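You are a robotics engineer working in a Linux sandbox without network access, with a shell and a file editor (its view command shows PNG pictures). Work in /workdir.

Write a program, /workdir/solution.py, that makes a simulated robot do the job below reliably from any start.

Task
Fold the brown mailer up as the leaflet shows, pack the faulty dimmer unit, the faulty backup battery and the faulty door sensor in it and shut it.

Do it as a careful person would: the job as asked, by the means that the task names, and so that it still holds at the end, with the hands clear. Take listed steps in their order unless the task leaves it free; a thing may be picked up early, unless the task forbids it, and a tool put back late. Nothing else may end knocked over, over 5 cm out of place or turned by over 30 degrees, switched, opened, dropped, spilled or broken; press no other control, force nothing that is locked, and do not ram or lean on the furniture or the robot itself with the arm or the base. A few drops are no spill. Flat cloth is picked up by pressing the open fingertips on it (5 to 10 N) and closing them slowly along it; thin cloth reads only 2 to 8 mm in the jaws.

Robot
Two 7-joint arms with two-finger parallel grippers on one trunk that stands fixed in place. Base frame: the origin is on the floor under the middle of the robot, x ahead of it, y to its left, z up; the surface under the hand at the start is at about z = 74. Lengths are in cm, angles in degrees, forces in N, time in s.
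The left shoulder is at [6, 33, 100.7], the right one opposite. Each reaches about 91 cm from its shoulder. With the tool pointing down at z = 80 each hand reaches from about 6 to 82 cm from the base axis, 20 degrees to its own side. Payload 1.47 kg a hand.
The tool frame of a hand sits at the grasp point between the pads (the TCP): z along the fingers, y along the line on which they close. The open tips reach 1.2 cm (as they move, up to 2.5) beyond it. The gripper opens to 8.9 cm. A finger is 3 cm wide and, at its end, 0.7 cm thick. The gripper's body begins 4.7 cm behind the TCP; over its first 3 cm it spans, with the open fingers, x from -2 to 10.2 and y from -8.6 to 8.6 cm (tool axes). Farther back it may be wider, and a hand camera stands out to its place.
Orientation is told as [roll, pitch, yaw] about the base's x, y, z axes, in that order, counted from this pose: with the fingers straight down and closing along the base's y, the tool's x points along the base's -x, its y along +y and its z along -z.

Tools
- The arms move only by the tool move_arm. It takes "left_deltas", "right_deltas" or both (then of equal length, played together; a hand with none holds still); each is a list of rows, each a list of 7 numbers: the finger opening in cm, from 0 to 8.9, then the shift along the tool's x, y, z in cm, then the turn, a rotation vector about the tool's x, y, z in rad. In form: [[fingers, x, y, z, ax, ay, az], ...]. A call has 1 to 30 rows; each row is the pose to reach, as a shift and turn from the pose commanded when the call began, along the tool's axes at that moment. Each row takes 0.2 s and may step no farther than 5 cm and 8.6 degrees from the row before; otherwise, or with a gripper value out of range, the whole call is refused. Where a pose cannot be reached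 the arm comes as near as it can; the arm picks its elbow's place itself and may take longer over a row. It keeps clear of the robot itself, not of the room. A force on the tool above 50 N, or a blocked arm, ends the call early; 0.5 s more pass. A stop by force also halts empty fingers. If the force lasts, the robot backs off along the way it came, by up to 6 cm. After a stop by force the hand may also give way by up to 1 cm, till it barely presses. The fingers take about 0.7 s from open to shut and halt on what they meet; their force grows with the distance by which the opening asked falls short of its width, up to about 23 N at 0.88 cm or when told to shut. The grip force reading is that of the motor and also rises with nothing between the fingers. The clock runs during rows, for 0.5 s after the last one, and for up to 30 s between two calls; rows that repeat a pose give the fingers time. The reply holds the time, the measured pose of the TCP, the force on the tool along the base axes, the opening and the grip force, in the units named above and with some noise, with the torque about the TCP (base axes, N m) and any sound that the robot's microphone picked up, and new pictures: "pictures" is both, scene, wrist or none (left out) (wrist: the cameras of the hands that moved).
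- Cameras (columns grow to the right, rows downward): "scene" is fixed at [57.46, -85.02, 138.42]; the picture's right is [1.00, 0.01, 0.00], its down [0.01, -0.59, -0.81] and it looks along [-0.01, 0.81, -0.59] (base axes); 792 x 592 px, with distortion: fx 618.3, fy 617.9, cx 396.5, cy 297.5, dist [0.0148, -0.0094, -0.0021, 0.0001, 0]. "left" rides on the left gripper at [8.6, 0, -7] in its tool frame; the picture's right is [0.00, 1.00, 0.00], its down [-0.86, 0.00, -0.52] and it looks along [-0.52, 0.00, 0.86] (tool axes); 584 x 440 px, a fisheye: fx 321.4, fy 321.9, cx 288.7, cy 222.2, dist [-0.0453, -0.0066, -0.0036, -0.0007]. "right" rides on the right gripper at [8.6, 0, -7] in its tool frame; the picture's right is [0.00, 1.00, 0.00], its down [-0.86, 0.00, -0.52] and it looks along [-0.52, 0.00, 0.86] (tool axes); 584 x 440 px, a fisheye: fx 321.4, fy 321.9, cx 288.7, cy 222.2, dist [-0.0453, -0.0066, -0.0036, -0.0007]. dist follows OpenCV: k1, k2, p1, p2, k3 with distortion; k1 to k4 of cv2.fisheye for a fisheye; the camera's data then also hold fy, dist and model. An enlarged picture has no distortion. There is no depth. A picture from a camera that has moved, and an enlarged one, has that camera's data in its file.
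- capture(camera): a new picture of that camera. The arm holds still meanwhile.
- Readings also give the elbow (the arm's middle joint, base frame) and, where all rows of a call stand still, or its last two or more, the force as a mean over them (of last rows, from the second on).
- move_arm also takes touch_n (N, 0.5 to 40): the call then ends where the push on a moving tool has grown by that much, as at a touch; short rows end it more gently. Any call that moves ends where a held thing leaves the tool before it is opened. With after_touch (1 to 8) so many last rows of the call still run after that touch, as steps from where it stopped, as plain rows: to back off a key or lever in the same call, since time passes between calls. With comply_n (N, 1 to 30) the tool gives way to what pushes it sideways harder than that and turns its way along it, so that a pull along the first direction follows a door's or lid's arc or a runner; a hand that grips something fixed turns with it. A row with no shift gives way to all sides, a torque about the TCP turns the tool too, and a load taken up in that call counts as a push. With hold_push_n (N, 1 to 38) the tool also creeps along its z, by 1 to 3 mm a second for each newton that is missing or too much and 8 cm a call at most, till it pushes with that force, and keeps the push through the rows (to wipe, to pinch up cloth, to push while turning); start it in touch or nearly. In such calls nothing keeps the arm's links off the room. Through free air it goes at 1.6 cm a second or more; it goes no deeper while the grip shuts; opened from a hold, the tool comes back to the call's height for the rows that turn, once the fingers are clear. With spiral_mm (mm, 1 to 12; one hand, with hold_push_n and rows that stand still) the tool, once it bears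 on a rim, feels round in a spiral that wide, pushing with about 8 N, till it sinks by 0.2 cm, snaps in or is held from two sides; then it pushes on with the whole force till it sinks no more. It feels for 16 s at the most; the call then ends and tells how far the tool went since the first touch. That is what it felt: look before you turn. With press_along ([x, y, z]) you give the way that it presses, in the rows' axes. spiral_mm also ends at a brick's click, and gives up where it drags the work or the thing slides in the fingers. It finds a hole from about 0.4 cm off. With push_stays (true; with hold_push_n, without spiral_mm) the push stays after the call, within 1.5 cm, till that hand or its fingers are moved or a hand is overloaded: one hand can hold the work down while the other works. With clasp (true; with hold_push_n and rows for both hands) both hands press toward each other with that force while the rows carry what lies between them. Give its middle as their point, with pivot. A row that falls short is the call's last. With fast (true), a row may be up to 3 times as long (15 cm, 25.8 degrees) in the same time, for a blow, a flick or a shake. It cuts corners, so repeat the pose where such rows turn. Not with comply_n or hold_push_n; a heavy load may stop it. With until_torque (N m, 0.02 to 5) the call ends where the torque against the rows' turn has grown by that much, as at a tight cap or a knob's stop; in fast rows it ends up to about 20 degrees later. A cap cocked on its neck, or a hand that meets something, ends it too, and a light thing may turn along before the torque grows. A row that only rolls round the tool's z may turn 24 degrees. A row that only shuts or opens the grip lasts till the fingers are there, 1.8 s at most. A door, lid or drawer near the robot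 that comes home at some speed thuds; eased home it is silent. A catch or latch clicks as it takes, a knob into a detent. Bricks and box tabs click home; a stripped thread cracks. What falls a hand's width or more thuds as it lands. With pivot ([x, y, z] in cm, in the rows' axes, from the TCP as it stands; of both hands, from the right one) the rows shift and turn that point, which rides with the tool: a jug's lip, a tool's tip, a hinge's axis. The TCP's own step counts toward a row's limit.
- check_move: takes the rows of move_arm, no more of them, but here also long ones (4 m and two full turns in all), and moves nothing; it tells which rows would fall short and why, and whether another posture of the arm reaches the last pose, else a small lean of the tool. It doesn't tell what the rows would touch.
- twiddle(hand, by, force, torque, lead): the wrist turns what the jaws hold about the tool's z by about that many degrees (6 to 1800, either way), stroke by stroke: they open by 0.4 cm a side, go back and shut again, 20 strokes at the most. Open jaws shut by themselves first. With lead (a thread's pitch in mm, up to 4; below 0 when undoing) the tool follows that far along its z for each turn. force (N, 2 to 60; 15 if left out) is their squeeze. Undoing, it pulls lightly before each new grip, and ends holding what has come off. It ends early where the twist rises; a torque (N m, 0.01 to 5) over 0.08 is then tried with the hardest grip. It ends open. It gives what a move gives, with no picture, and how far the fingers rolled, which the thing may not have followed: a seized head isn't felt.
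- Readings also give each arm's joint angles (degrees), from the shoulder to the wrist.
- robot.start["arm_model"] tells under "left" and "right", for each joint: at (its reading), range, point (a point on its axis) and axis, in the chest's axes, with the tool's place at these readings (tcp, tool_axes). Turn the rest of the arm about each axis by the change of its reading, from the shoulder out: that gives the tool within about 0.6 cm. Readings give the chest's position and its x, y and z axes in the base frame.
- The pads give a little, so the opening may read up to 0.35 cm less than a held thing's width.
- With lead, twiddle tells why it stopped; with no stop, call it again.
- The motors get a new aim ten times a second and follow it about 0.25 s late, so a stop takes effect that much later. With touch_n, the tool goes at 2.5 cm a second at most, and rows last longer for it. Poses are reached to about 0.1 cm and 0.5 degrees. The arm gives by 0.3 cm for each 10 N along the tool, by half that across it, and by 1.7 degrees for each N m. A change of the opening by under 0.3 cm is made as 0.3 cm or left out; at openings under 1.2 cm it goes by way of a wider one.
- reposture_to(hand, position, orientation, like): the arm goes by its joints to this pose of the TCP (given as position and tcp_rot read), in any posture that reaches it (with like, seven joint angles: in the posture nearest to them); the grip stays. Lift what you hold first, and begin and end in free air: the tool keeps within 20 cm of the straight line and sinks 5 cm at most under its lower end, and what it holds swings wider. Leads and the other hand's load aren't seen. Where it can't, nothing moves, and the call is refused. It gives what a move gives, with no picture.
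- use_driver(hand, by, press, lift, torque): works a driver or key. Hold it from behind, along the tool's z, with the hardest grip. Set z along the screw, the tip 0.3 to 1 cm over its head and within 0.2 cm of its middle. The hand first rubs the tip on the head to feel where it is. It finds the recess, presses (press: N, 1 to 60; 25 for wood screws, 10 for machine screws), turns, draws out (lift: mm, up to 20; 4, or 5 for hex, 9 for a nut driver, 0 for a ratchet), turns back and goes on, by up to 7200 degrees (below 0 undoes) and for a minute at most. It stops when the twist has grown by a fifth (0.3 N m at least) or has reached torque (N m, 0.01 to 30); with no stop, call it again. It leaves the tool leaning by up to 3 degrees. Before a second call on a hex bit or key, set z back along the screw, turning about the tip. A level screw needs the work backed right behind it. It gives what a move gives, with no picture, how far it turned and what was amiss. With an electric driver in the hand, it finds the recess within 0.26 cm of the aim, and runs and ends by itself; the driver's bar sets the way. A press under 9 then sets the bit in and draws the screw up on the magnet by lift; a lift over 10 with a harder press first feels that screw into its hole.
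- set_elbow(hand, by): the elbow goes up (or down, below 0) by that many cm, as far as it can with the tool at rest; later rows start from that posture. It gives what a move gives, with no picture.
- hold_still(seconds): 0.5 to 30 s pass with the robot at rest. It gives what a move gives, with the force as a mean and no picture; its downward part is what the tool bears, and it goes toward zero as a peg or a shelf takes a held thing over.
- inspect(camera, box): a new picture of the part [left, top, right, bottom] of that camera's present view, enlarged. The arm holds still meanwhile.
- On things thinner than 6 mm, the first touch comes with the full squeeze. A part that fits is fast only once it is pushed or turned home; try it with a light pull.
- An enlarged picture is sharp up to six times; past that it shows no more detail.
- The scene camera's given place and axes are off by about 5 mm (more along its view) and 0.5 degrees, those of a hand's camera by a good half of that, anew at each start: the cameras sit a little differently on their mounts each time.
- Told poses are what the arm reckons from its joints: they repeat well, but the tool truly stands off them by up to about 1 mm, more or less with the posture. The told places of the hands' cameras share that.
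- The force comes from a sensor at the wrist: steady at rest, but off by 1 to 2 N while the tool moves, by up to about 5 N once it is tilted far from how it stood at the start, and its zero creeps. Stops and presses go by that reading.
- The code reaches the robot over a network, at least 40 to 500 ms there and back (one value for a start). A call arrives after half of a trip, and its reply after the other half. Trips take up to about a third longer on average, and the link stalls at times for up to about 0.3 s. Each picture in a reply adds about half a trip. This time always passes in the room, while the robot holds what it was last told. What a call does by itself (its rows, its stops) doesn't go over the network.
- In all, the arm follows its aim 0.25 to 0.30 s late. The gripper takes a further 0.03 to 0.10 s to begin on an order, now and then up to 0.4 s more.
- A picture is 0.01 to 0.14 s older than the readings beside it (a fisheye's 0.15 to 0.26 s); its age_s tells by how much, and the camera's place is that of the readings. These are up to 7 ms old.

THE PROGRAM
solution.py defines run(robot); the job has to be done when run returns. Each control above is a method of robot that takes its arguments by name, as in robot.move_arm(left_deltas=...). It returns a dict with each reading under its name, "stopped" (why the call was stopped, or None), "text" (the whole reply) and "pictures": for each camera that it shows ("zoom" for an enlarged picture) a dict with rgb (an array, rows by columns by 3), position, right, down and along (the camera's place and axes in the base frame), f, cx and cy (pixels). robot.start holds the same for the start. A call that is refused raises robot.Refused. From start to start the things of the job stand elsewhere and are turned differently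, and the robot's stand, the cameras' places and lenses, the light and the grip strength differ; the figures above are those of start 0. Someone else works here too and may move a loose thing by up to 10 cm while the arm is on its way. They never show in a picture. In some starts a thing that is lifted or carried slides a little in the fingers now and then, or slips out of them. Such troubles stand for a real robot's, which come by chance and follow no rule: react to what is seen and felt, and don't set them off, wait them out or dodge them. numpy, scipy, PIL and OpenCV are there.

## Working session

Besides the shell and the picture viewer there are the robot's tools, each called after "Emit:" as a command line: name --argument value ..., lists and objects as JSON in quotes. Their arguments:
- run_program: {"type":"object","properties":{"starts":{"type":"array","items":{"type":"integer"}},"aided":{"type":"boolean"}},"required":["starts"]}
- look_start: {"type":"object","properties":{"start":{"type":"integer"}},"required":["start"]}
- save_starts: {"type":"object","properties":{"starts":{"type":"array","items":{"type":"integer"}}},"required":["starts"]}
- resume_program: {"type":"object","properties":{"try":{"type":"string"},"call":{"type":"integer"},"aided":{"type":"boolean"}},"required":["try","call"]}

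Start 0 reads:
time_s: 0.0
left_position: [43.77, 15.17, 104.55]
left_tcp_rot: [0.0, -0.1, 0.1]
left_force: [0.0, 0.0, 0.0]
left_wrist_torque: [0.0, 0.0, 0.0]
left_width: 8.89
left_gripper_force: 0.1
left_joint angles: [40.2, -12.4, -13.4, 116.7, -2.9, 75.2, -152.1]
left_elbow: [5.81, 34.81, 130.41]
right_position: [43.64, -23.05, 100.5]
right_tcp_rot: [-0.1, 0.1, -0.1]
right_force: [0.0, 0.0, 0.0]
right_wrist_torque: [0.0, 0.0, 0.0]
right_width: 8.89
right_gripper_force: 0.2
right_joint angles: [93.0, -43.4, -60.1, 125.2, -37.0, 82.2, -132.7]
right_elbow: [11.51, -50.99, 123.8]
chest position: [0.0, 0.01, 100.7]
chest axes: [[1.0, -0.0002, 0.0], [0.0002, 1.0, 0.0], [0.0, 0.0, 1.0]]
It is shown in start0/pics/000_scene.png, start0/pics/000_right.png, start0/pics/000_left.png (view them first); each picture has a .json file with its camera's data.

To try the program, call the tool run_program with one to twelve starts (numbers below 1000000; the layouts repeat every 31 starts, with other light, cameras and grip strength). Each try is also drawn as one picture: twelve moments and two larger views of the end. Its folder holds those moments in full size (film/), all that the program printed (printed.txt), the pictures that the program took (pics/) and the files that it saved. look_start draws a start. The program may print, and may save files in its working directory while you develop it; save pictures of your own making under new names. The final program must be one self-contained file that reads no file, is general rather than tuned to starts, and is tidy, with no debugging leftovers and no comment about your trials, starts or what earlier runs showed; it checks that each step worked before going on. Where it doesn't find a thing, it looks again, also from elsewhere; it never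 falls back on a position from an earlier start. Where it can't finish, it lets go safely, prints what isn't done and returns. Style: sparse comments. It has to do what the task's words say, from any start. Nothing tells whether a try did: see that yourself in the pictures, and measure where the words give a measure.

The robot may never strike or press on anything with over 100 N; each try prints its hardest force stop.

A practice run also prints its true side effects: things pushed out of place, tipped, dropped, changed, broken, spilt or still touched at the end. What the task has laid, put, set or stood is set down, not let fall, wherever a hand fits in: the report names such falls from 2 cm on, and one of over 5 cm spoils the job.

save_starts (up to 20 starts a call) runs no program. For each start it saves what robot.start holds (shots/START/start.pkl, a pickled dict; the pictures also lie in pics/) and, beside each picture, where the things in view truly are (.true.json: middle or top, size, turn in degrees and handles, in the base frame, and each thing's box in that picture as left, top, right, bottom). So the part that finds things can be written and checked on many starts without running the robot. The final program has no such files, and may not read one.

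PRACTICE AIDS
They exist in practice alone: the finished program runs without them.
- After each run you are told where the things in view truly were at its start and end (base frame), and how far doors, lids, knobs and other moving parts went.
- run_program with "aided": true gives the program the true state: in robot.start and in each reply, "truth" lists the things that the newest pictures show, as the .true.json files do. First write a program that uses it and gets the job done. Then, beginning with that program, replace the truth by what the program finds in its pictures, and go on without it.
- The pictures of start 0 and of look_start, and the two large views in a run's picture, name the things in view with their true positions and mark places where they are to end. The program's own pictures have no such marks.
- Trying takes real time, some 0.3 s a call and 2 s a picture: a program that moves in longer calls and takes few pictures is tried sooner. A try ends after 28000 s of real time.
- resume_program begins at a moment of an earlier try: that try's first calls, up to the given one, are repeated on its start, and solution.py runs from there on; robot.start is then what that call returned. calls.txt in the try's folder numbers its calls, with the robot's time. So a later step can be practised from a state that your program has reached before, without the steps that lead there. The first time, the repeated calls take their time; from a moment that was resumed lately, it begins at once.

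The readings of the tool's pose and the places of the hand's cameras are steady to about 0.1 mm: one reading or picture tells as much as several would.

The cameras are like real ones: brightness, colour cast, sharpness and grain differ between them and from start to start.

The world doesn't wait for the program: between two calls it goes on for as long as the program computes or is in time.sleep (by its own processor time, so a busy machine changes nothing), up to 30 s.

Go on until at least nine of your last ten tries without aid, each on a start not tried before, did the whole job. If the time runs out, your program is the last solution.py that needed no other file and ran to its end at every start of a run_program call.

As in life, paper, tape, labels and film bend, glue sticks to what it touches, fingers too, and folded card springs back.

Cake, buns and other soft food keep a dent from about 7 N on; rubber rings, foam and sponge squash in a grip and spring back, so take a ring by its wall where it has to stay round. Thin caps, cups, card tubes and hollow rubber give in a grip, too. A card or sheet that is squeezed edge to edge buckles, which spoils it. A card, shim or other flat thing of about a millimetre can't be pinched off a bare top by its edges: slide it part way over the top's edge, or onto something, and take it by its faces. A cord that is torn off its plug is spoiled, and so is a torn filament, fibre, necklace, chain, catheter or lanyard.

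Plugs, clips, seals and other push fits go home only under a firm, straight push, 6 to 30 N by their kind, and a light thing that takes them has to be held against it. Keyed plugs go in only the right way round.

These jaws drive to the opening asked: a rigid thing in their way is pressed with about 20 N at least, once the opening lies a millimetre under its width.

```bash
cd /workdir; ls -laR . | head -50; cat start0/pics/*.json; nproc; free -g; python3 -V
```

```text
.:
total 16
drwxr-xr-x  4 agent agent 4096 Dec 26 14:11 .
drwxr-xr-x 22 root  root  4096 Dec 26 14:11 ..
drwxr-xr-x  2 agent agent 4096 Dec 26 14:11 pics
drwxr-xr-x  3 agent agent 4096 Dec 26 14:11 start0

./pics:
total 8
drwxr-xr-x 2 agent agent 4096 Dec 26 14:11 .
drwxr-xr-x 4 agent agent 4096 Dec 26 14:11 ..

./start0:
total 12
drwxr-xr-x 3 agent agent 4096 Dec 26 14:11 .
drwxr-xr-x 4 agent agent 4096 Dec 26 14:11 ..
drwxr-xr-x 2 agent agent 4096 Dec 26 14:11 pics

./start0/pics:
total 1404
drwxr-xr-x 2 agent agent   4096 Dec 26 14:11 .
drwxr-xr-x 3 agent agent   4096 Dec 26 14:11 ..
-rw-r--r-- 1 agent agent    271 Jan  1  1970 000_left.json
-rw-r--r-- 1 agent agent 357084 Jan  1  1970 000_left.png
-rw-r--r-- 1 agent agent    275 Jan  1  1970 000_right.json
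-rw-r--r-- 1 agent agent 374917 Jan  1  1970 000_right.png
-rw-r--r-- 1 agent agent    275 Jan  1  1970 000_scene.json
-rw-r--r-- 1 agent agent 675970 Jan  1  1970 000_scene.png
{"position": [35.14, 15.1, 111.55], "right": [-0.0002, 1.0, 0.0001], "down": [0.8545, 0.0001, 0.5195], "along": [0.5195, 0.0002, -0.8545], "f": 321.4, "cx": 288.7, "cy": 222.2, "fy": 321.9, "dist": [-0.0453, -0.0066, -0.0036, -0.0007], "model": "fisheye", "age_s": 0.185}{"position": [35.06, -22.98, 107.49], "right": [0.0022, 1.0, -0.0005], "down": [0.8555, -0.0017, 0.5178], "along": [0.5178, -0.0015, -0.8555], "f": 321.4, "cx": 288.7, "cy": 222.2, "fy": 321.9, "dist": [-0.0453, -0.0066, -0.0036, -0.0007], "model": "fisheye", "age_s": 0.211}{"position": [57.46, -85.02, 138.42], "right": [0.9999, 0.0114, 0.0], "down": [0.0067, -0.5926, -0.8054], "along": [-0.0092, 0.8054, -0.5927], "f": 618.3, "cx": 396.5, "cy": 297.5, "fy": 617.9, "dist": [0.0148, -0.0094, -0.0021, 0.0001, 0], "model": "radial", "age_s": 0.088}2
               total        used        free      shared  buff/cache   available
Mem:               3           0           3           0           0           3
Swap:              0           0           0
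Python 3.13.15
```

View /workdir/start0/pics/000_scene.png

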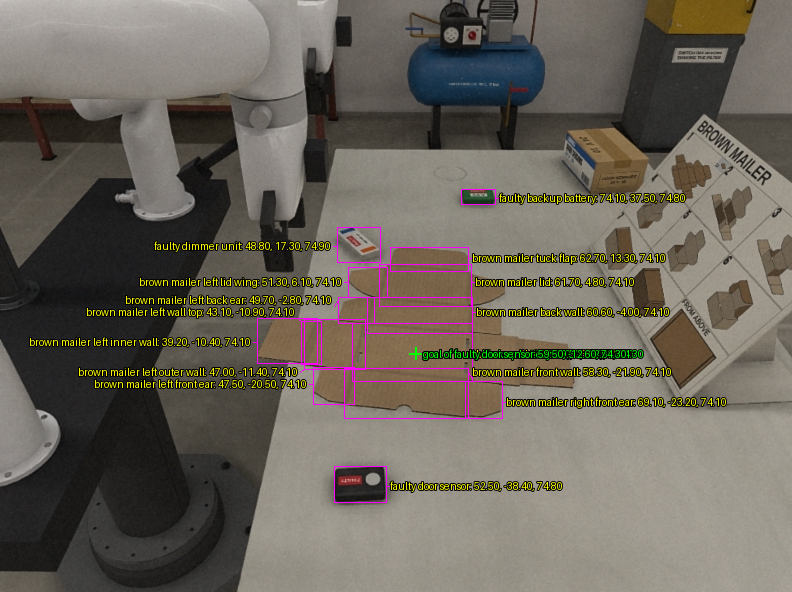

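View /workdir/start0/pics/000_right.png

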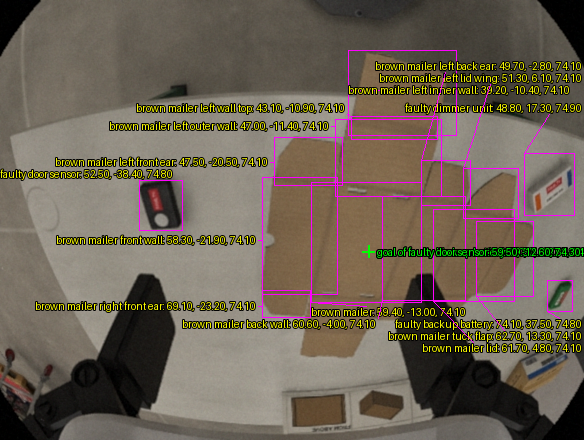

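View /workdir/start0/pics/000_left.png

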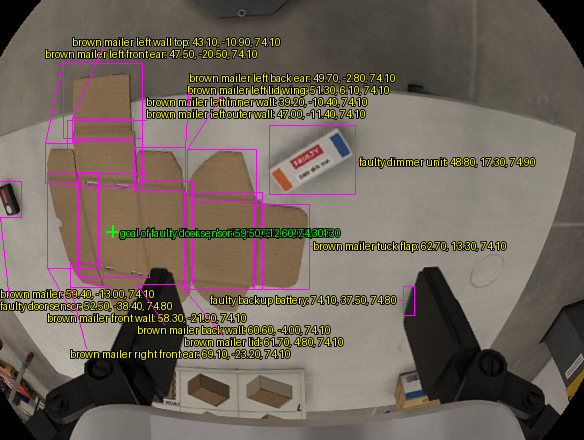

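Emit:
save_starts --starts '[0,1,2,3,4,5,6,7,8,9,10,11,12,13,14,15,16,17,18,19]'

```text
shots/0: start.pkl, pics/000_scene.true.json, pics/000_right.true.json, pics/000_left.true.json
shots/1: start.pkl, pics/000_scene.true.json, pics/000_right.true.json, pics/000_left.true.json
shots/2: start.pkl, pics/000_scene.true.json, pics/000_right.true.json, pics/000_left.true.json
shots/3: start.pkl, pics/000_scene.true.json, pics/000_right.true.json, pics/000_left.true.json
shots/4: start.pkl, pics/000_scene.true.json, pics/000_right.true.json, pics/000_left.true.json
shots/5: start.pkl, pics/000_scene.true.json, pics/000_right.true.json, pics/000_left.true.json
shots/6: start.pkl, pics/000_scene.true.json, pics/000_right.true.json, pics/000_left.true.json
shots/7: start.pkl, pics/000_scene.true.json, pics/000_right.true.json, pics/000_left.true.json
shots/8: start.pkl, pics/000_scene.true.json, pics/000_right.true.json, pics/000_left.true.json
shots/9: start.pkl, pics/000_scene.true.json, pics/000_right.true.json, pics/000_left.true.json
shots/10: start.pkl, pics/000_scene.true.json, pics/000_right.true.json, pics/000_left.true.json
shots/11: start.pkl, pics/000_scene.true.json, pics/000_right.true.json, pics/000_left.true.json
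shots/12: start.pkl, pics/000_scene.true.json, pics/000_right.true.json, pics/000_left.true.json
shots/13: start.pkl, pics/000_scene.true.json, pics/000_right.true.json, pics/000_left.true.json
shots/14: start.pkl, pics/000_scene.true.json, pics/000_right.true.json, pics/000_left.true.json
shots/15: start.pkl, pics/000_scene.true.json, pics/000_right.true.json, pics/000_left.true.json
shots/16: start.pkl, pics/000_scene.true.json, pics/000_right.true.json, pics/000_left.true.json
shots/17: start.pkl, pics/000_scene.true.json, pics/000_right.true.json, pics/000_left.true.json
shots/18: start.pkl, pics/000_scene.true.json, pics/000_right.true.json, pics/000_left.true.json
shots/19: start.pkl, pics/000_scene.true.json, pics/000_right.true.json, pics/000_left.true.json
```

Emit:
save_starts --starts '[20,21,22,23,24,25,26,27,28,29,30,31,32,33,34,35,36,37,38,39]'

```text
shots/20: start.pkl, pics/000_scene.true.json, pics/000_right.true.json, pics/000_left.true.json
shots/21: start.pkl, pics/000_scene.true.json, pics/000_right.true.json, pics/000_left.true.json
shots/22: start.pkl, pics/000_scene.true.json, pics/000_right.true.json, pics/000_left.true.json
shots/23: start.pkl, pics/000_scene.true.json, pics/000_right.true.json, pics/000_left.true.json
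shots/24: start.pkl, pics/000_scene.true.json, pics/000_right.true.json, pics/000_left.true.json
shots/25: start.pkl, pics/000_scene.true.json, pics/000_right.true.json, pics/000_left.true.json
shots/26: start.pkl, pics/000_scene.true.json, pics/000_right.true.json, pics/000_left.true.json
shots/27: start.pkl, pics/000_scene.true.json, pics/000_right.true.json, pics/000_left.true.json
shots/28: start.pkl, pics/000_scene.true.json, pics/000_right.true.json, pics/000_left.true.json
shots/29: start.pkl, pics/000_scene.true.json, pics/000_right.true.json, pics/000_left.true.json
shots/30: start.pkl, pics/000_scene.true.json, pics/000_right.true.json, pics/000_left.true.json
shots/31: start.pkl, pics/000_scene.true.json, pics/000_right.true.json, pics/000_left.true.json
shots/32: start.pkl, pics/000_scene.true.json, pics/000_right.true.json, pics/000_left.true.json
shots/33: start.pkl, pics/000_scene.true.json, pics/000_right.true.json, pics/000_left.true.json
shots/34: start.pkl, pics/000_scene.true.json, pics/000_right.true.json, pics/000_left.true.json
shots/35: start.pkl, pics/000_scene.true.json, pics/000_right.true.json, pics/000_left.true.json
shots/36: start.pkl, pics/000_scene.true.json, pics/000_right.true.json, pics/000_left.true.json
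shots/37: start.pkl, pics/000_scene.true.json, pics/000_right.true.json, pics/000_left.true.json
shots/38: start.pkl, pics/000_scene.true.json, pics/000_right.true.json, pics/000_left.true.json
shots/39: start.pkl, pics/000_scene.true.json, pics/000_right.true.json, pics/000_left.true.json
```

```bash
cd /workdir; ls -R shots/0; cat shots/0/pics/000_scene.true.json; python3 -c "
import pickle
s=pickle.load(open('shots/0/start.pkl','rb'))
for k,v in s.items():
    if k=='pictures':
        for c,p in v.items(): print(c,{a:(b if a!='rgb' else b.shape) for a,b in p.items()})
    else: print(k,':',v)
"; pip list 2>/dev/null
```

```text
shots/0:
pics
start.pkl

shots/0/pics:
000_left.json
000_left.png
000_left.true.json
000_right.json
000_right.png
000_right.true.json
000_scene.json
000_scene.png
000_scene.true.json
{"time_s": 0.0, "things": [{"name": "brown mailer", "centre": [59.4, -13.0, 74.1], "size": [17.6, 10.8, 0.3], "yaw": -7.0, "tilt": 0, "foot_top_z": [74.0, 74.3], "box": [352, 323, 472, 381]}, {"name": "faulty dimmer unit", "centre": [48.8, 17.3, 74.9], "size": [10.0, 4.0, 1.8], "yaw": 123.0, "tilt": 0, "foot_top_z": [74.0, 75.8], "box": [337, 227, 380, 262]}, {"name": "brown mailer inside", "top": [59.5, -12.6, 74.3], "size": [13.2, 8.1], "yaw": -7.0}, {"name": "faulty backup battery", "centre": [74.1, 37.5, 74.8], "size": [7.0, 4.6, 1.7], "yaw": 1.0, "tilt": 0, "foot_top_z": [74.0, 75.7], "box": [461, 189, 495, 204]}, {"name": "faulty door sensor", "centre": [52.5, -38.4, 74.8], "size": [6.2, 4.2, 1.6], "yaw": -176.0, "tilt": 0, "foot_top_z": [74.0, 75.6], "box": [334, 466, 386, 502]}, {"name": "brown mailer left front ear", "centre": [47.5, -20.5, 74.1], "handles": [[45.8, -19.8, 74.1]], "moves": "turns", "axis": [0.12, 0.99, 0.0], "pivot": [49.9, -21.0, 74.1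], "now": -0.0, "shut_open": [90.0, 0.0], "box": [313, 367, 354, 404]}, {"name": "brown mailer left outer wall", "centre": [47.0, -11.4, 74.1], "moves": "turns", "axis": [0.12, 0.99, 0.0], "pivot": [50.7, -11.9, 74.1], "now": -0.0, "shut_open": [90.0, 0.0], "box": [304, 319, 365, 369]}, {"name": "brown mailer left wall top", "centre": [43.1, -10.9, 74.1], "moves": "turns", "axis": [0.12, 0.99, 0.0], "pivot": [43.4, -11.0, 74.1], "now": -0.0, "shut_open": [90.0, 0.0], "box": [301, 321, 321, 364]}, {"name": "brown mailer left inner wall", "centre": [39.2, -10.4, 74.1], "handles": [[36.4, -10.1, 74.1]], "moves": "turns", "axis": [0.12, 0.99, 0.0], "pivot": [42.8, -10.9, 74.1], "now": -0.0, "shut_open": [90.0, 0.0], "box": [257, 318, 317, 363]}, {"name": "brown mailer front wall", "centre": [58.3, -21.9, 74.1], "moves": "turns", "axis": [-0.99, 0.12, 0.0], "pivot": [58.8, -18.3, 74.1], "now": 0.0, "shut_open": [90.0, 0.0], "box": [344, 368, 468, 418]}, {"name": "brown mailer left lid wing", "centre": [51.3, 6.1, 74.1], "handles": [[48.6, 7.4, 74.1]], "moves": "turns", "axis": [0.12, 0.99, 0.0], "pivot": [54.0, 5.6, 74.1], "now": 0.0, "shut_open": [90.0, 0.0], "box": [348, 267, 387, 297]}, {"name": "brown mailer left back ear", "centre": [49.7, -2.8, 74.1], "handles": [[47.9, -2.9, 74.1]], "moves": "turns", "axis": [0.12, 0.99, 0.0], "pivot": [52.1, -2.9, 74.1], "now": 0.0, "shut_open": [90.0, 0.0], "box": [338, 297, 374, 323]}, {"name": "brown mailer tuck flap", "centre": [62.7, 13.3, 74.1], "handles": [[63.0, 15.8, 74.1]], "moves": "turns", "axis": [0.99, -0.12, 0.0], "pivot": [62.3, 10.0, 74.1], "now": -0.0, "shut_open": [90.0, 0.0], "box": [390, 247, 468, 271]}, {"name": "brown mailer back wall", "centre": [60.6, -4.0, 74.1], "moves": "turns", "axis": [0.99, -0.12, 0.0],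 "pivot": [60.1, -7.6, 74.1], "now": -0.0, "shut_open": [90.0, 0.0], "box": [367, 297, 472, 333]}, {"name": "brown mailer lid", "centre": [61.7, 4.8, 74.1], "moves": "turns", "axis": [0.99, -0.12, 0.0], "pivot": [61.0, -0.4, 74.1], "now": -0.0, "shut_open": [90.0, 0.0], "box": [379, 264, 471, 306]}, {"name": "brown mailer right front ear", "centre": [69.1, -23.2, 74.1], "handles": [[71.0, -23.0, 74.1]], "moves": "turns", "axis": [-0.12, -0.99, 0.0], "pivot": [66.7, -23.1, 74.1], "now": -0.0, "shut_open": [90.0, 0.0], "box": [465, 381, 502, 418]}]}stopped : None
text : time_s: 0.0
left_position: [43.77, 15.17, 104.55]
left_tcp_rot: [0.0, -0.1, 0.1]
left_force: [0.0, 0.0, 0.0]
left_wrist_torque: [0.0, 0.0, 0.0]
left_width: 8.89
left_gripper_force: 0.1
left_joint angles: [40.2, -12.4, -13.4, 116.7, -2.9, 75.2, -152.1]
left_elbow: [5.81, 34.81, 130.41]
right_position: [43.64, -23.05, 100.5]
right_tcp_rot: [-0.1, 0.1, -0.1]
right_force: [0.0, 0.0, 0.0]
right_wrist_torque: [0.0, 0.0, 0.0]
right_width: 8.89
right_gripper_force: 0.2
right_joint angles: [93.0, -43.4, -60.1, 125.2, -37.0, 82.2, -132.7]
right_elbow: [11.51, -50.99, 123.8]
chest position: [0.0, 0.01, 100.7]
chest axes: [[1.0, -0.0002, 0.0], [0.0002, 1.0, 0.0], [0.0, 0.0, 1.0]]
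time_s : 0.0
left_position : [43.77, 15.17, 104.55]
left_tcp_rot : [0.0, -0.1, 0.1]
left_force : [0.0, 0.0, 0.0]
left_wrist_torque : [0.0, 0.0, 0.0]
left_width : 8.89
left_gripper_force : 0.1
left_joint angles : [40.2, -12.4, -13.4, 116.7, -2.9, 75.2, -152.1]
left_elbow : [5.81, 34.81, 130.41]
right_position : [43.64, -23.05, 100.5]
right_tcp_rot : [-0.1, 0.1, -0.1]
right_force : [0.0, 0.0, 0.0]
right_wrist_torque : [0.0, 0.0, 0.0]
right_width : 8.89
right_gripper_force : 0.2
right_joint angles : [93.0, -43.4, -60.1, 125.2, -37.0, 82.2, -132.7]
right_elbow : [11.51, -50.99, 123.8]
chest position : [0.0, 0.01, 100.7]
chest axes : [[1.0, -0.0002, 0.0], [0.0002, 1.0, 0.0], [0.0, 0.0, 1.0]]
scene {'position': array([ 57.46, -85.02, 138.42]), 'right': array([0.9999, 0.0114, 0.    ]), 'down': array([ 0.0067, -0.5926, -0.8054]), 'along': array([-0.0092,  0.8054, -0.5927]), 'f': 618.3, 'cx': 396.5, 'cy': 297.5, 'fy': 617.9, 'dist': array([ 0.0148, -0.0094, -0.0021,  0.0001,  0.    ]), 'model': 'radial', 'age_s': 0.088, 'rgb': (592, 792, 3)}
right {'position': array([ 35.06, -22.98, 107.49]), 'right': array([ 2.2e-03,  1.0e+00, -5.0e-04]), 'down': array([ 0.8555, -0.0017,  0.5178]), 'along': array([ 0.5178, -0.0015, -0.8555]), 'f': 321.4, 'cx': 288.7, 'cy': 222.2, 'fy': 321.9, 'dist': array([-0.0453, -0.0066, -0.0036, -0.0007]), 'model': 'fisheye', 'age_s': 0.211, 'rgb': (440, 584, 3)}
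left {'position': array([ 35.14,  15.1 , 111.55]), 'right': array([-2.e-04,  1.e+00,  1.e-04]), 'down': array([8.545e-01, 1.000e-04, 5.195e-01]), 'along': array([ 5.195e-01,  2.000e-04, -8.545e-01]), 'f': 321.4, 'cx': 288.7, 'cy': 222.2, 'fy': 321.9, 'dist': array([-0.0453, -0.0066, -0.0036, -0.0007]), 'model': 'fisheye', 'age_s': 0.185, 'rgb': (440, 584, 3)}
arm_model : {'left': {'at': [40.18, -12.35, -13.39, 116.74, -2.94, 75.24, -152.09], 'range': [[-175.0, 175.0], [-116.0, 118.0], [-175.0, 175.0], [-3.0, 181.0], [-175.0, 175.0], [-95.0, 178.0], [-175.0, 175.0]], 'point': [[6.0, 33.0, 0.0], [6.0, 33.0, 0.0], [1.21, 37.04, 28.62], [5.81, 34.75, 29.71], [37.02, 18.72, 28.51], [37.02, 18.72, 28.51], [43.75, 15.16, 18.82]], 'axis': [[0.0, 0.0, -1.0], [0.6452, 0.764, 0.0], [0.1635, -0.138, -0.9768], [0.4549, 0.8892, -0.0495], [-0.8554, 0.4517, 0.2536], [0.467, 0.8843, 0.0], [-0.001, 0.0005, 1.0]], 'slides': [False, False, False, False, False, False, False], 'tcp': [43.77, 15.16, 3.84], 'tool_axes': [[-1.0, -0.0012, -0.001], [-0.0012, 1.0, -0.0005], [0.001, -0.0005, -1.0]]}, 'right': {'at': [92.95, -43.43, -60.08, 125.16, -36.98, 82.16, -132.67], 'range': [[-175.0, 175.0], [-116.0, 118.0], [-175.0, 175.0], [-3.0, 181.0], [-175.0, 175.0], [-95.0, 178.0], [-175.0, 175.0]], 'point': [[6.0, -33.0, 0.0], [6.0, -33.0, 0.0], [7.04, -53.12, 21.28], [11.48, -50.98, 23.08], [38.5, -28.6, 24.49], [38.5, -28.6, 24.49], [43.65, -23.03, 14.78]], 'axis': [[0.0, 0.0, 1.0], [-0.9987, -0.0515, 0.0], [0.0354, -0.6866, 0.7262], [-0.5305, 0.6029, 0.5959], [0.672, 0.7276, -0.1379], [-0.7346, 0.6785, 0.0001], [-0.001, -0.001, -1.0]], 'slides': [False, False, False, False, False, False, False], 'tcp': [43.64, -23.04, -0.2], 'tool_axes': [[-1.0, 0.0009, 0.001], [0.0009, 1.0, -0.001], [-0.001, -0.001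, -1.0]]}}
```

```bash
cd /workdir; python3 -c "
import numpy, scipy, cv2, PIL; print(numpy.__version__, scipy.__version__, cv2.__version__, PIL.__version__)
try:
    import matplotlib; print('mpl')
except Exception as e: print(e)
"; which gcc g++ cc; python3 - <<'E'
import json,pickle,glob
for s in range(40):
    T={}
    for c in ['scene','left','right']:
        for t in json.load(open(f'shots/{s}/pics/000_{c}.true.json'))['things']: T[t['name']]=t
    st=pickle.load(open(f'shots/{s}/start.pkl','rb'))
    m=T['brown mailer']
    print(s,m['centre'],m['size'],m['yaw'],'L',st['left_position'],'R',st['right_position'],'cam',st['pictures']['scene']['position'])
    for n,t in T.items():
        if 'mailer' not in n: print('      ',n,t.get('centre'),t.get('size'),t.get('yaw'))
E
```

```text
2.3.5 1.16.1 4.12.0 12.3.0
No module named 'matplotlib'
0 [59.4, -13.0, 74.1] [17.6, 10.8, 0.3] -7.0 L [43.77, 15.17, 104.55] R [43.64, -23.05, 100.5] cam [ 57.46 -85.02 138.42]
       faulty dimmer unit [48.8, 17.3, 74.9] [10.0, 4.0, 1.8] 123.0
       faulty backup battery [74.1, 37.5, 74.8] [7.0, 4.6, 1.7] 1.0
       faulty door sensor [52.5, -38.4, 74.8] [6.2, 4.2, 1.6] -176.0
1 [59.4, -0.3, 74.1] [17.6, 10.8, 0.3] -141.0 L [60.07, 27.41, 97.56] R [43.53, -15.81, 100.12] cam [  3.62 -90.74 168.34]
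       faulty dimmer unit [48.8, 16.7, 74.9] [10.0, 4.0, 1.8] -37.0
       faulty backup battery [60.2, 24.1, 74.8] [7.0, 4.6, 1.7] 72.0
       faulty door sensor [69.1, -38.2, 74.8] [6.2, 4.2, 1.6] -47.0
2 [52.8, 7.9, 74.1] [17.6, 10.8, 0.3] -107.0 L [54.11, 34.68, 103.95] R [45.18, -9.84, 100.72] cam [  9.38 123.42 189.98]
       faulty dimmer unit [81.6, 16.7, 74.9] [10.0, 4.0, 1.8] -6.0
       faulty backup battery [78.9, 36.0, 74.8] [7.0, 4.6, 1.7] -28.0
       faulty door sensor [69.6, -28.0, 74.8] [6.2, 4.2, 1.6] 173.0
3 [60.8, -7.5, 74.1] [17.6, 10.8, 0.3] 48.0 L [45.87, 22.25, 99.24] R [44.16, -13.9, 102.55] cam [ 42.56 -65.63 149.13]
       faulty dimmer unit [59.5, 40.8, 74.9] [10.0, 4.0, 1.8] -84.0
       faulty backup battery [74.5, 32.8, 74.8] [7.0, 4.6, 1.7] 8.0
       faulty door sensor [55.7, -31.9, 74.8] [6.2, 4.2, 1.6] 12.0
4 [65.3, -5.0, 74.1] [17.6, 10.8, 0.3] 71.0 L [44.43, 23.16, 103.44] R [43.32, -16.31, 99.95] cam [ 52.6  -80.84 145.27]
       faulty dimmer unit [55.4, 14.8, 74.9] [10.0, 4.0, 1.8] -61.0
       faulty backup battery [55.8, 34.1, 74.8] [7.0, 4.6, 1.7] -20.0
       faulty door sensor [52.9, -39.4, 74.8] [6.2, 4.2, 1.6] -21.0
5 [54.5, -3.1, 74.1] [17.6, 10.8, 0.3] -106.0 L [42.52, 18.3, 101.93] R [43.55, -15.61, 99.05] cam [ 17.78  90.68 215.3 ]
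       faulty dimmer unit [71.5, 16.6, 74.9] [10.0, 4.0, 1.8] 134.0
       faulty backup battery [72.3, 28.1, 74.8] [7.0, 4.6, 1.7] -56.0
       faulty door sensor [59.6, -34.6, 74.8] [6.2, 4.2, 1.6] -165.0
6 [58.3, -11.1, 74.1] [17.6, 10.8, 0.3] -113.0 L [44.49, 12.7, 102.27] R [42.65, -25.96, 101.3] cam [ 15.57  92.86 165.43]
       faulty dimmer unit [57.2, 30.1, 74.9] [10.0, 4.0, 1.8] 152.0
       faulty backup battery [67.7, 19.1, 74.8] [7.0, 4.6, 1.7] 98.0
       faulty door sensor [54.2, -42.9, 74.8] [6.2, 4.2, 1.6] 46.0
7 [69.8, 0.1, 74.1] [17.6, 10.8, 0.3] 61.0 L [32.9, 62.65, 106.86] R [42.4, -18.67, 105.38] cam [ 28.11  77.07 167.84]
       faulty dimmer unit [63.0, 37.4, 74.9] [10.0, 4.0, 1.8] 4.0
       faulty backup battery [70.8, 26.1, 74.8] [7.0, 4.6, 1.7] -73.0
       faulty door sensor [59.9, -30.4, 74.8] [6.2, 4.2, 1.6] 107.0
8 [49.4, -9.7, 74.1] [17.6, 10.8, 0.3] -100.0 L [49.64, 19.8, 97.33] R [41.56, -20.35, 104.89] cam [ 39.56 -83.29 143.85]
       faulty dimmer unit [51.0, 23.3, 74.9] [10.0, 4.0, 1.8] 93.0
       faulty backup battery [70.7, 13.6, 74.8] [7.0, 4.6, 1.7] -121.0
       faulty door sensor [47.9, -39.6, 74.8] [6.2, 4.2, 1.6] 31.0
9 [51.0, -12.2, 74.1] [17.6, 10.8, 0.3] -104.0 L [43.03, 16.96, 104.32] R [53.12, -24.07, 98.37] cam [ 35.83  69.51 138.  ]
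       faulty dimmer unit [55.8, 25.2, 74.9] [10.0, 4.0, 1.8] 119.0
       faulty backup battery [74.4, 11.0, 74.8] [7.0, 4.6, 1.7] 122.0
       faulty door sensor [77.6, -36.1, 74.8] [6.2, 4.2, 1.6] 148.0
10 [51.3, 2.5, 74.1] [17.6, 10.8, 0.3] -71.0 L [39.89, 23.49, 106.98] R [45.02, -10.74, 105.06] cam [ 54.57 -67.45 157.87]
       faulty dimmer unit [68.7, 24.4, 74.9] [10.0, 4.0, 1.8] -41.0
       faulty backup battery [70.4, 38.9, 74.8] [7.0, 4.6, 1.7] -57.0
       faulty door sensor [57.5, -39.3, 74.8] [6.2, 4.2, 1.6] 136.0
11 [58.0, -4.6, 74.1] [17.6, 10.8, 0.3] -116.0 L [45.15, 26.41, 104.17] R [44.19, -13.78, 102.57] cam [ 45.54  71.6  152.08]
       faulty dimmer unit [54.5, 37.5, 74.9] [10.0, 4.0, 1.8] -101.0
       faulty backup battery [66.4, 30.8, 74.8] [7.0, 4.6, 1.7] -149.0
       faulty door sensor [71.8, -36.4, 74.8] [6.2, 4.2, 1.6] -78.0
12 [59.4, 6.1, 74.1] [17.6, 10.8, 0.3] -55.0 L [42.07, 32.91, 102.03] R [45.37, -8.96, 99.15] cam [ 53.31 -68.   133.82]
       faulty dimmer unit [57.1, 34.1, 74.9] [10.0, 4.0, 1.8] -62.0
       faulty backup battery [67.7, 33.0, 74.8] [7.0, 4.6, 1.7] -109.0
       faulty door sensor [59.6, -19.1, 74.8] [6.2, 4.2, 1.6] 65.0
13 [52.3, 3.9, 74.1] [17.6, 10.8, 0.3] -90.0 L [40.76, 21.95, 103.08] R [45.17, -10.13, 98.91] cam [ 45.47  72.87 144.27]
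       faulty dimmer unit [59.7, 32.6, 74.9] [10.0, 4.0, 1.8] -98.0
       faulty backup battery [68.5, 33.3, 74.8] [7.0, 4.6, 1.7] 136.0
       faulty door sensor [63.1, -23.9, 74.8] [6.2, 4.2, 1.6] -87.0
14 [63.5, 7.1, 74.1] [17.6, 10.8, 0.3] 108.0 L [38.59, 25.53, 106.85] R [45.04, -10.52, 99.61] cam [  4.74 108.44 168.72]
       faulty dimmer unit [54.1, 54.7, 74.9] [10.0, 4.0, 1.8] 46.0
       faulty backup battery [84.1, 43.9, 74.8] [7.0, 4.6, 1.7] 71.0
       faulty door sensor [50.9, -21.2, 74.8] [6.2, 4.2, 1.6] -146.0
15 [57.9, -3.9, 74.1] [17.6, 10.8, 0.3] -164.0 L [40.82, 21.66, 102.6] R [57.32, -25.76, 98.26] cam [ 49.49  61.1  149.45]
       faulty dimmer unit [67.5, 26.5, 74.9] [10.0, 4.0, 1.8] -167.0
       faulty backup battery [49.5, 23.2, 74.8] [7.0, 4.6, 1.7] -178.0
       faulty door sensor [52.8, -39.6, 74.8] [6.2, 4.2, 1.6] -103.0
16 [62.2, 4.3, 74.1] [17.6, 10.8, 0.3] 177.0 L [38.36, 25.93, 107.37] R [45.73, -7.18, 101.94] cam [ 39.94  85.43 140.21]
       faulty dimmer unit [47.9, 37.2, 74.9] [10.0, 4.0, 1.8] 123.0
       faulty backup battery [60.1, 29.2, 74.8] [7.0, 4.6, 1.7] -73.0
       faulty door sensor [47.8, -24.8, 74.8] [6.2, 4.2, 1.6] 70.0
17 [62.3, 2.6, 74.1] [17.6, 10.8, 0.3] 83.0 L [38.12, 26.21, 108.21] R [49.58, -8.88, 98.76] cam [ 28.79 -59.81 195.56]
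       faulty dimmer unit [58.4, 48.6, 74.9] [10.0, 4.0, 1.8] -16.0
       faulty backup battery [52.5, 30.9, 74.8] [7.0, 4.6, 1.7] 93.0
       faulty door sensor [48.8, -18.0, 74.8] [6.2, 4.2, 1.6] -108.0
18 [59.4, -4.6, 74.1] [17.6, 10.8, 0.3] -141.0 L [40.3, 22.76, 104.88] R [42.31, -18.79, 100.99] cam [ 38.37  75.56 140.38]
       faulty dimmer unit [59.6, 34.0, 74.9] [10.0, 4.0, 1.8] -149.0
       faulty backup battery [61.8, 22.2, 74.8] [7.0, 4.6, 1.7] 78.0
       faulty door sensor [53.8, -32.6, 74.8] [6.2, 4.2, 1.6] -61.0
19 [57.4, 0.0, 74.1] [17.6, 10.8, 0.3] 61.0 L [41.26, 20.97, 104.09] R [44.23, -13.59, 99.99] cam [ 31.57 -73.21 136.2 ]
       faulty dimmer unit [73.6, 26.4, 74.9] [10.0, 4.0, 1.8] -15.0
       faulty backup battery [64.8, 37.1, 74.8] [7.0, 4.6, 1.7] 75.0
       faulty door sensor [63.7, -39.0, 74.8] [6.2, 4.2, 1.6] 84.0
20 [58.8, -12.3, 74.1] [17.6, 10.8, 0.3] -67.0 L [37.09, 12.71, 107.98] R [42.14, -19.13, 102.06] cam [ 37.38  46.52 161.96]
       faulty dimmer unit [66.2, 32.0, 74.9] [10.0, 4.0, 1.8] 7.0
       faulty backup battery [50.7, 22.5, 74.8] [7.0, 4.6, 1.7] -43.0
       faulty door sensor [56.4, -35.6, 74.8] [6.2, 4.2, 1.6] 32.0
21 [68.6, -2.9, 74.1] [17.6, 10.8, 0.3] 64.0 L [43.65, 15.3, 104.34] R [43.98, -14.44, 102.13] cam [ 16.   -66.83 140.98]
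       faulty dimmer unit [66.3, 20.1, 74.9] [10.0, 4.0, 1.8] -74.0
       faulty backup battery [56.0, 23.2, 74.8] [7.0, 4.6, 1.7] -73.0
       faulty door sensor [55.6, -34.8, 74.8] [6.2, 4.2, 1.6] -118.0
22 [58.4, -7.6, 74.1] [17.6, 10.8, 0.3] -110.0 L [42.05, 19.21, 104.21] R [43.78, -15.07, 99.86] cam [ 52.56 -68.08 151.56]
       faulty dimmer unit [50.2, 17.5, 74.9] [10.0, 4.0, 1.8] -164.0
       faulty backup battery [54.2, 32.0, 74.8] [7.0, 4.6, 1.7] -120.0
       faulty door sensor [66.2, -36.8, 74.8] [6.2, 4.2, 1.6] -38.0
23 [59.3, 3.2, 74.1] [17.6, 10.8, 0.3] -48.0 L [47.11, 29.74, 100.11] R [43.85, -14.73, 105.24] cam [ 33.37 -60.86 152.28]
       faulty dimmer unit [61.6, 33.4, 74.9] [10.0, 4.0, 1.8] -171.0
       faulty backup battery [74.6, 33.7, 74.8] [7.0, 4.6, 1.7] -32.0
       faulty door sensor [47.0, -30.1, 74.8] [6.2, 4.2, 1.6] 25.0
24 [57.2, -16.8, 74.1] [17.6, 10.8, 0.3] -42.0 L [42.6, 18.14, 105.6] R [42.66, -17.93, 99.99] cam [ 38.33 -77.77 143.57]
       faulty dimmer unit [60.4, 36.8, 74.9] [10.0, 4.0, 1.8] 94.0
       faulty backup battery [59.5, 19.4, 74.8] [7.0, 4.6, 1.7] -93.0
       faulty door sensor [49.1, -36.8, 74.8] [6.2, 4.2, 1.6] 144.0
25 [60.7, -2.7, 74.1] [17.6, 10.8, 0.3] 178.0 L [34.31, 61.36, 99.09] R [50.99, -22.99, 97.36] cam [ 30.98  80.86 162.32]
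       faulty dimmer unit [77.3, 25.6, 74.9] [10.0, 4.0, 1.8] 177.0
       faulty backup battery [65.3, 29.2, 74.8] [7.0, 4.6, 1.7] 91.0
       faulty door sensor [46.9, -32.2, 74.8] [6.2, 4.2, 1.6] -46.0
26 [58.4, -7.3, 74.1] [17.6, 10.8, 0.3] -78.0 L [45.51, 20.83, 103.46] R [43.23, -16.54, 99.38] cam [ 21.76  72.1  139.76]
       faulty dimmer unit [53.1, 36.2, 74.9] [10.0, 4.0, 1.8] -164.0
       faulty backup battery [54.0, 24.5, 74.8] [7.0, 4.6, 1.7] 111.0
       faulty door sensor [51.9, -28.0, 74.8] [6.2, 4.2, 1.6] 75.0
27 [55.6, -14.6, 74.1] [17.6, 10.8, 0.3] -75.0 L [38.39, 7.73, 107.9] R [47.63, -23.18, 98.09] cam [  2.3  121.05 173.44]
       faulty dimmer unit [68.7, 26.0, 74.9] [10.0, 4.0, 1.8] -40.0
       faulty backup battery [68.8, 10.2, 74.8] [7.0, 4.6, 1.7] 61.0
       faulty door sensor [70.1, -42.4, 74.8] [6.2, 4.2, 1.6] -93.0
28 [52.4, -13.9, 74.1] [17.6, 10.8, 0.3] -82.0 L [44.42, 13.09, 102.79] R [45.85, -32.72, 98.45] cam [ 51.02  58.68 146.24]
       faulty dimmer unit [53.2, 17.2, 74.9] [10.0, 4.0, 1.8] 66.0
       faulty backup battery [76.4, 11.6, 74.8] [7.0, 4.6, 1.7] -107.0
       faulty door sensor [65.4, -43.2, 74.8] [6.2, 4.2, 1.6] 100.0
29 [57.3, 5.2, 74.1] [17.6, 10.8, 0.3] -113.0 L [38.35, 25.96, 107.86] R [37.71, -10.59, 107.68] cam [ 35.09  82.61 185.09]
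       faulty dimmer unit [45.9, 24.7, 74.9] [10.0, 4.0, 1.8] -179.0
       faulty backup battery [57.4, 41.1, 74.8] [7.0, 4.6, 1.7] 173.0
       faulty door sensor [58.1, -38.0, 74.8] [6.2, 4.2, 1.6] -112.0
30 [55.9, -6.2, 74.1] [17.6, 10.8, 0.3] -82.0 L [43.84, 14.74, 105.56] R [43.49, -15.75, 106.24] cam [ 54.9  -85.24 190.41]
       faulty dimmer unit [61.8, 31.0, 74.9] [10.0, 4.0, 1.8] -106.0
       faulty backup battery [74.4, 20.5, 74.8] [7.0, 4.6, 1.7] 109.0
       faulty door sensor [46.2, -27.7, 74.8] [6.2, 4.2, 1.6] -176.0
31 [59.4, -13.0, 74.1] [17.6, 10.8, 0.3] -7.0 L [46.07, 19.03, 99.54] R [41.53, -20.44, 104.32] cam [ 14.71 -98.37 167.2 ]
       faulty dimmer unit [48.8, 17.3, 74.9] [10.0, 4.0, 1.8] 123.0
       faulty backup battery [74.1, 37.5, 74.8] [7.0, 4.6, 1.7] 1.0
       faulty door sensor [52.5, -38.4, 74.8] [6.2, 4.2, 1.6] -176.0
32 [59.4, -0.3, 74.1] [17.6, 10.8, 0.3] -141.0 L [43.26, 16.45, 106.59] R [44.01, -14.33, 104.7] cam [ 36.36  53.36 156.65]
       faulty dimmer unit [48.8, 16.7, 74.9] [10.0, 4.0, 1.8] -37.0
       faulty backup battery [60.2, 24.1, 74.8] [7.0, 4.6, 1.7] 72.0
       faulty door sensor [69.1, -38.2, 74.8] [6.2, 4.2, 1.6] -47.0
33 [52.8, 7.9, 74.1] [17.6, 10.8, 0.3] -107.0 L [46.72, 25.22, 100.26] R [44.05, -14.41, 99.08] cam [ 11.   120.91 193.7 ]
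       faulty dimmer unit [81.6, 16.7, 74.9] [10.0, 4.0, 1.8] -6.0
       faulty backup battery [78.9, 36.0, 74.8] [7.0, 4.6, 1.7] -28.0
       faulty door sensor [69.6, -28.0, 74.8] [6.2, 4.2, 1.6] 173.0
34 [60.8, -7.5, 74.1] [17.6, 10.8, 0.3] 48.0 L [40.08, 23.15, 108.24] R [44.7, -11.94, 104.95] cam [ 39.08  76.8  148.02]
       faulty dimmer unit [59.5, 40.8, 74.9] [10.0, 4.0, 1.8] -84.0
       faulty backup battery [74.5, 32.8, 74.8] [7.0, 4.6, 1.7] 8.0
       faulty door sensor [55.7, -31.9, 74.8] [6.2, 4.2, 1.6] 12.0
35 [65.3, -5.0, 74.1] [17.6, 10.8, 0.3] 71.0 L [37.23, 12.11, 108.03] R [41.16, -21.29, 102.84] cam [  9.99  65.02 136.99]
       faulty dimmer unit [55.4, 14.8, 74.9] [10.0, 4.0, 1.8] -61.0
       faulty backup battery [55.8, 34.1, 74.8] [7.0, 4.6, 1.7] -20.0
       faulty door sensor [52.9, -39.4, 74.8] [6.2, 4.2, 1.6] -21.0
36 [54.5, -3.1, 74.1] [17.6, 10.8, 0.3] -106.0 L [41.59, 20.32, 108.19] R [42.45, -18.42, 102.81] cam [ 54.58  67.57 140.32]
       faulty dimmer unit [71.5, 16.6, 74.9] [10.0, 4.0, 1.8] 134.0
       faulty backup battery [72.3, 28.1, 74.8] [7.0, 4.6, 1.7] -56.0
       faulty door sensor [59.6, -34.6, 74.8] [6.2, 4.2, 1.6] -165.0
37 [58.3, -11.1, 74.1] [17.6, 10.8, 0.3] -113.0 L [37.59, 10.85, 107.17] R [47.05, -21.58, 98.76] cam [ 41.74 -75.71 156.48]
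       faulty dimmer unit [57.2, 30.1, 74.9] [10.0, 4.0, 1.8] 152.0
       faulty backup battery [67.7, 19.1, 74.8] [7.0, 4.6, 1.7] 98.0
       faulty door sensor [54.2, -42.9, 74.8] [6.2, 4.2, 1.6] 46.0
38 [69.8, 0.1, 74.1] [17.6, 10.8, 0.3] 61.0 L [32.95, 62.63, 105.11] R [43.59, -15.66, 106.9] cam [  24.26 -102.19  158.04]
       faulty dimmer unit [63.0, 37.4, 74.9] [10.0, 4.0, 1.8] 4.0
       faulty backup battery [70.8, 26.1, 74.8] [7.0, 4.6, 1.7] -73.0
       faulty door sensor [59.9, -30.4, 74.8] [6.2, 4.2, 1.6] 107.0
39 [49.4, -9.7, 74.1] [17.6, 10.8, 0.3] -100.0 L [38.22, 8.5, 107.29] R [42.03, -19.47, 106.53] cam [ 41.53 -77.52 151.93]
       faulty dimmer unit [51.0, 23.3, 74.9] [10.0, 4.0, 1.8] 93.0
       faulty backup battery [70.7, 13.6, 74.8] [7.0, 4.6, 1.7] -121.0
       faulty door sensor [47.9, -39.6, 74.8] [6.2, 4.2, 1.6] 31.0which: no gcc in (/usr/local/sbin:/usr/local/bin:/usr/sbin:/usr/bin:/sbin:/bin)
which: no g++ in (/usr/local/sbin:/usr/local/bin:/usr/sbin:/usr/bin:/sbin:/bin)
which: no cc in (/usr/local/sbin:/usr/local/bin:/usr/sbin:/usr/bin:/sbin:/bin)
```

```bash
cd /workdir; mkdir -p v; python3 - <<'E'
from PIL import Image, ImageDraw
for k in range(3):
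    W=Image.new('RGB',(4*528,3*395))
    for i in range(12):
        s=k*12+i
        im=Image.open(f'shots/{s}/pics/000_scene.png').resize((528,395))
        ImageDraw.Draw(im).text((5,5),str(s),fill=(255,0,0))
        W.paste(im,((i%4)*528,(i//4)*395))
    W.save(f'v/m{k}.png')
E
```

```text
(no output)
```

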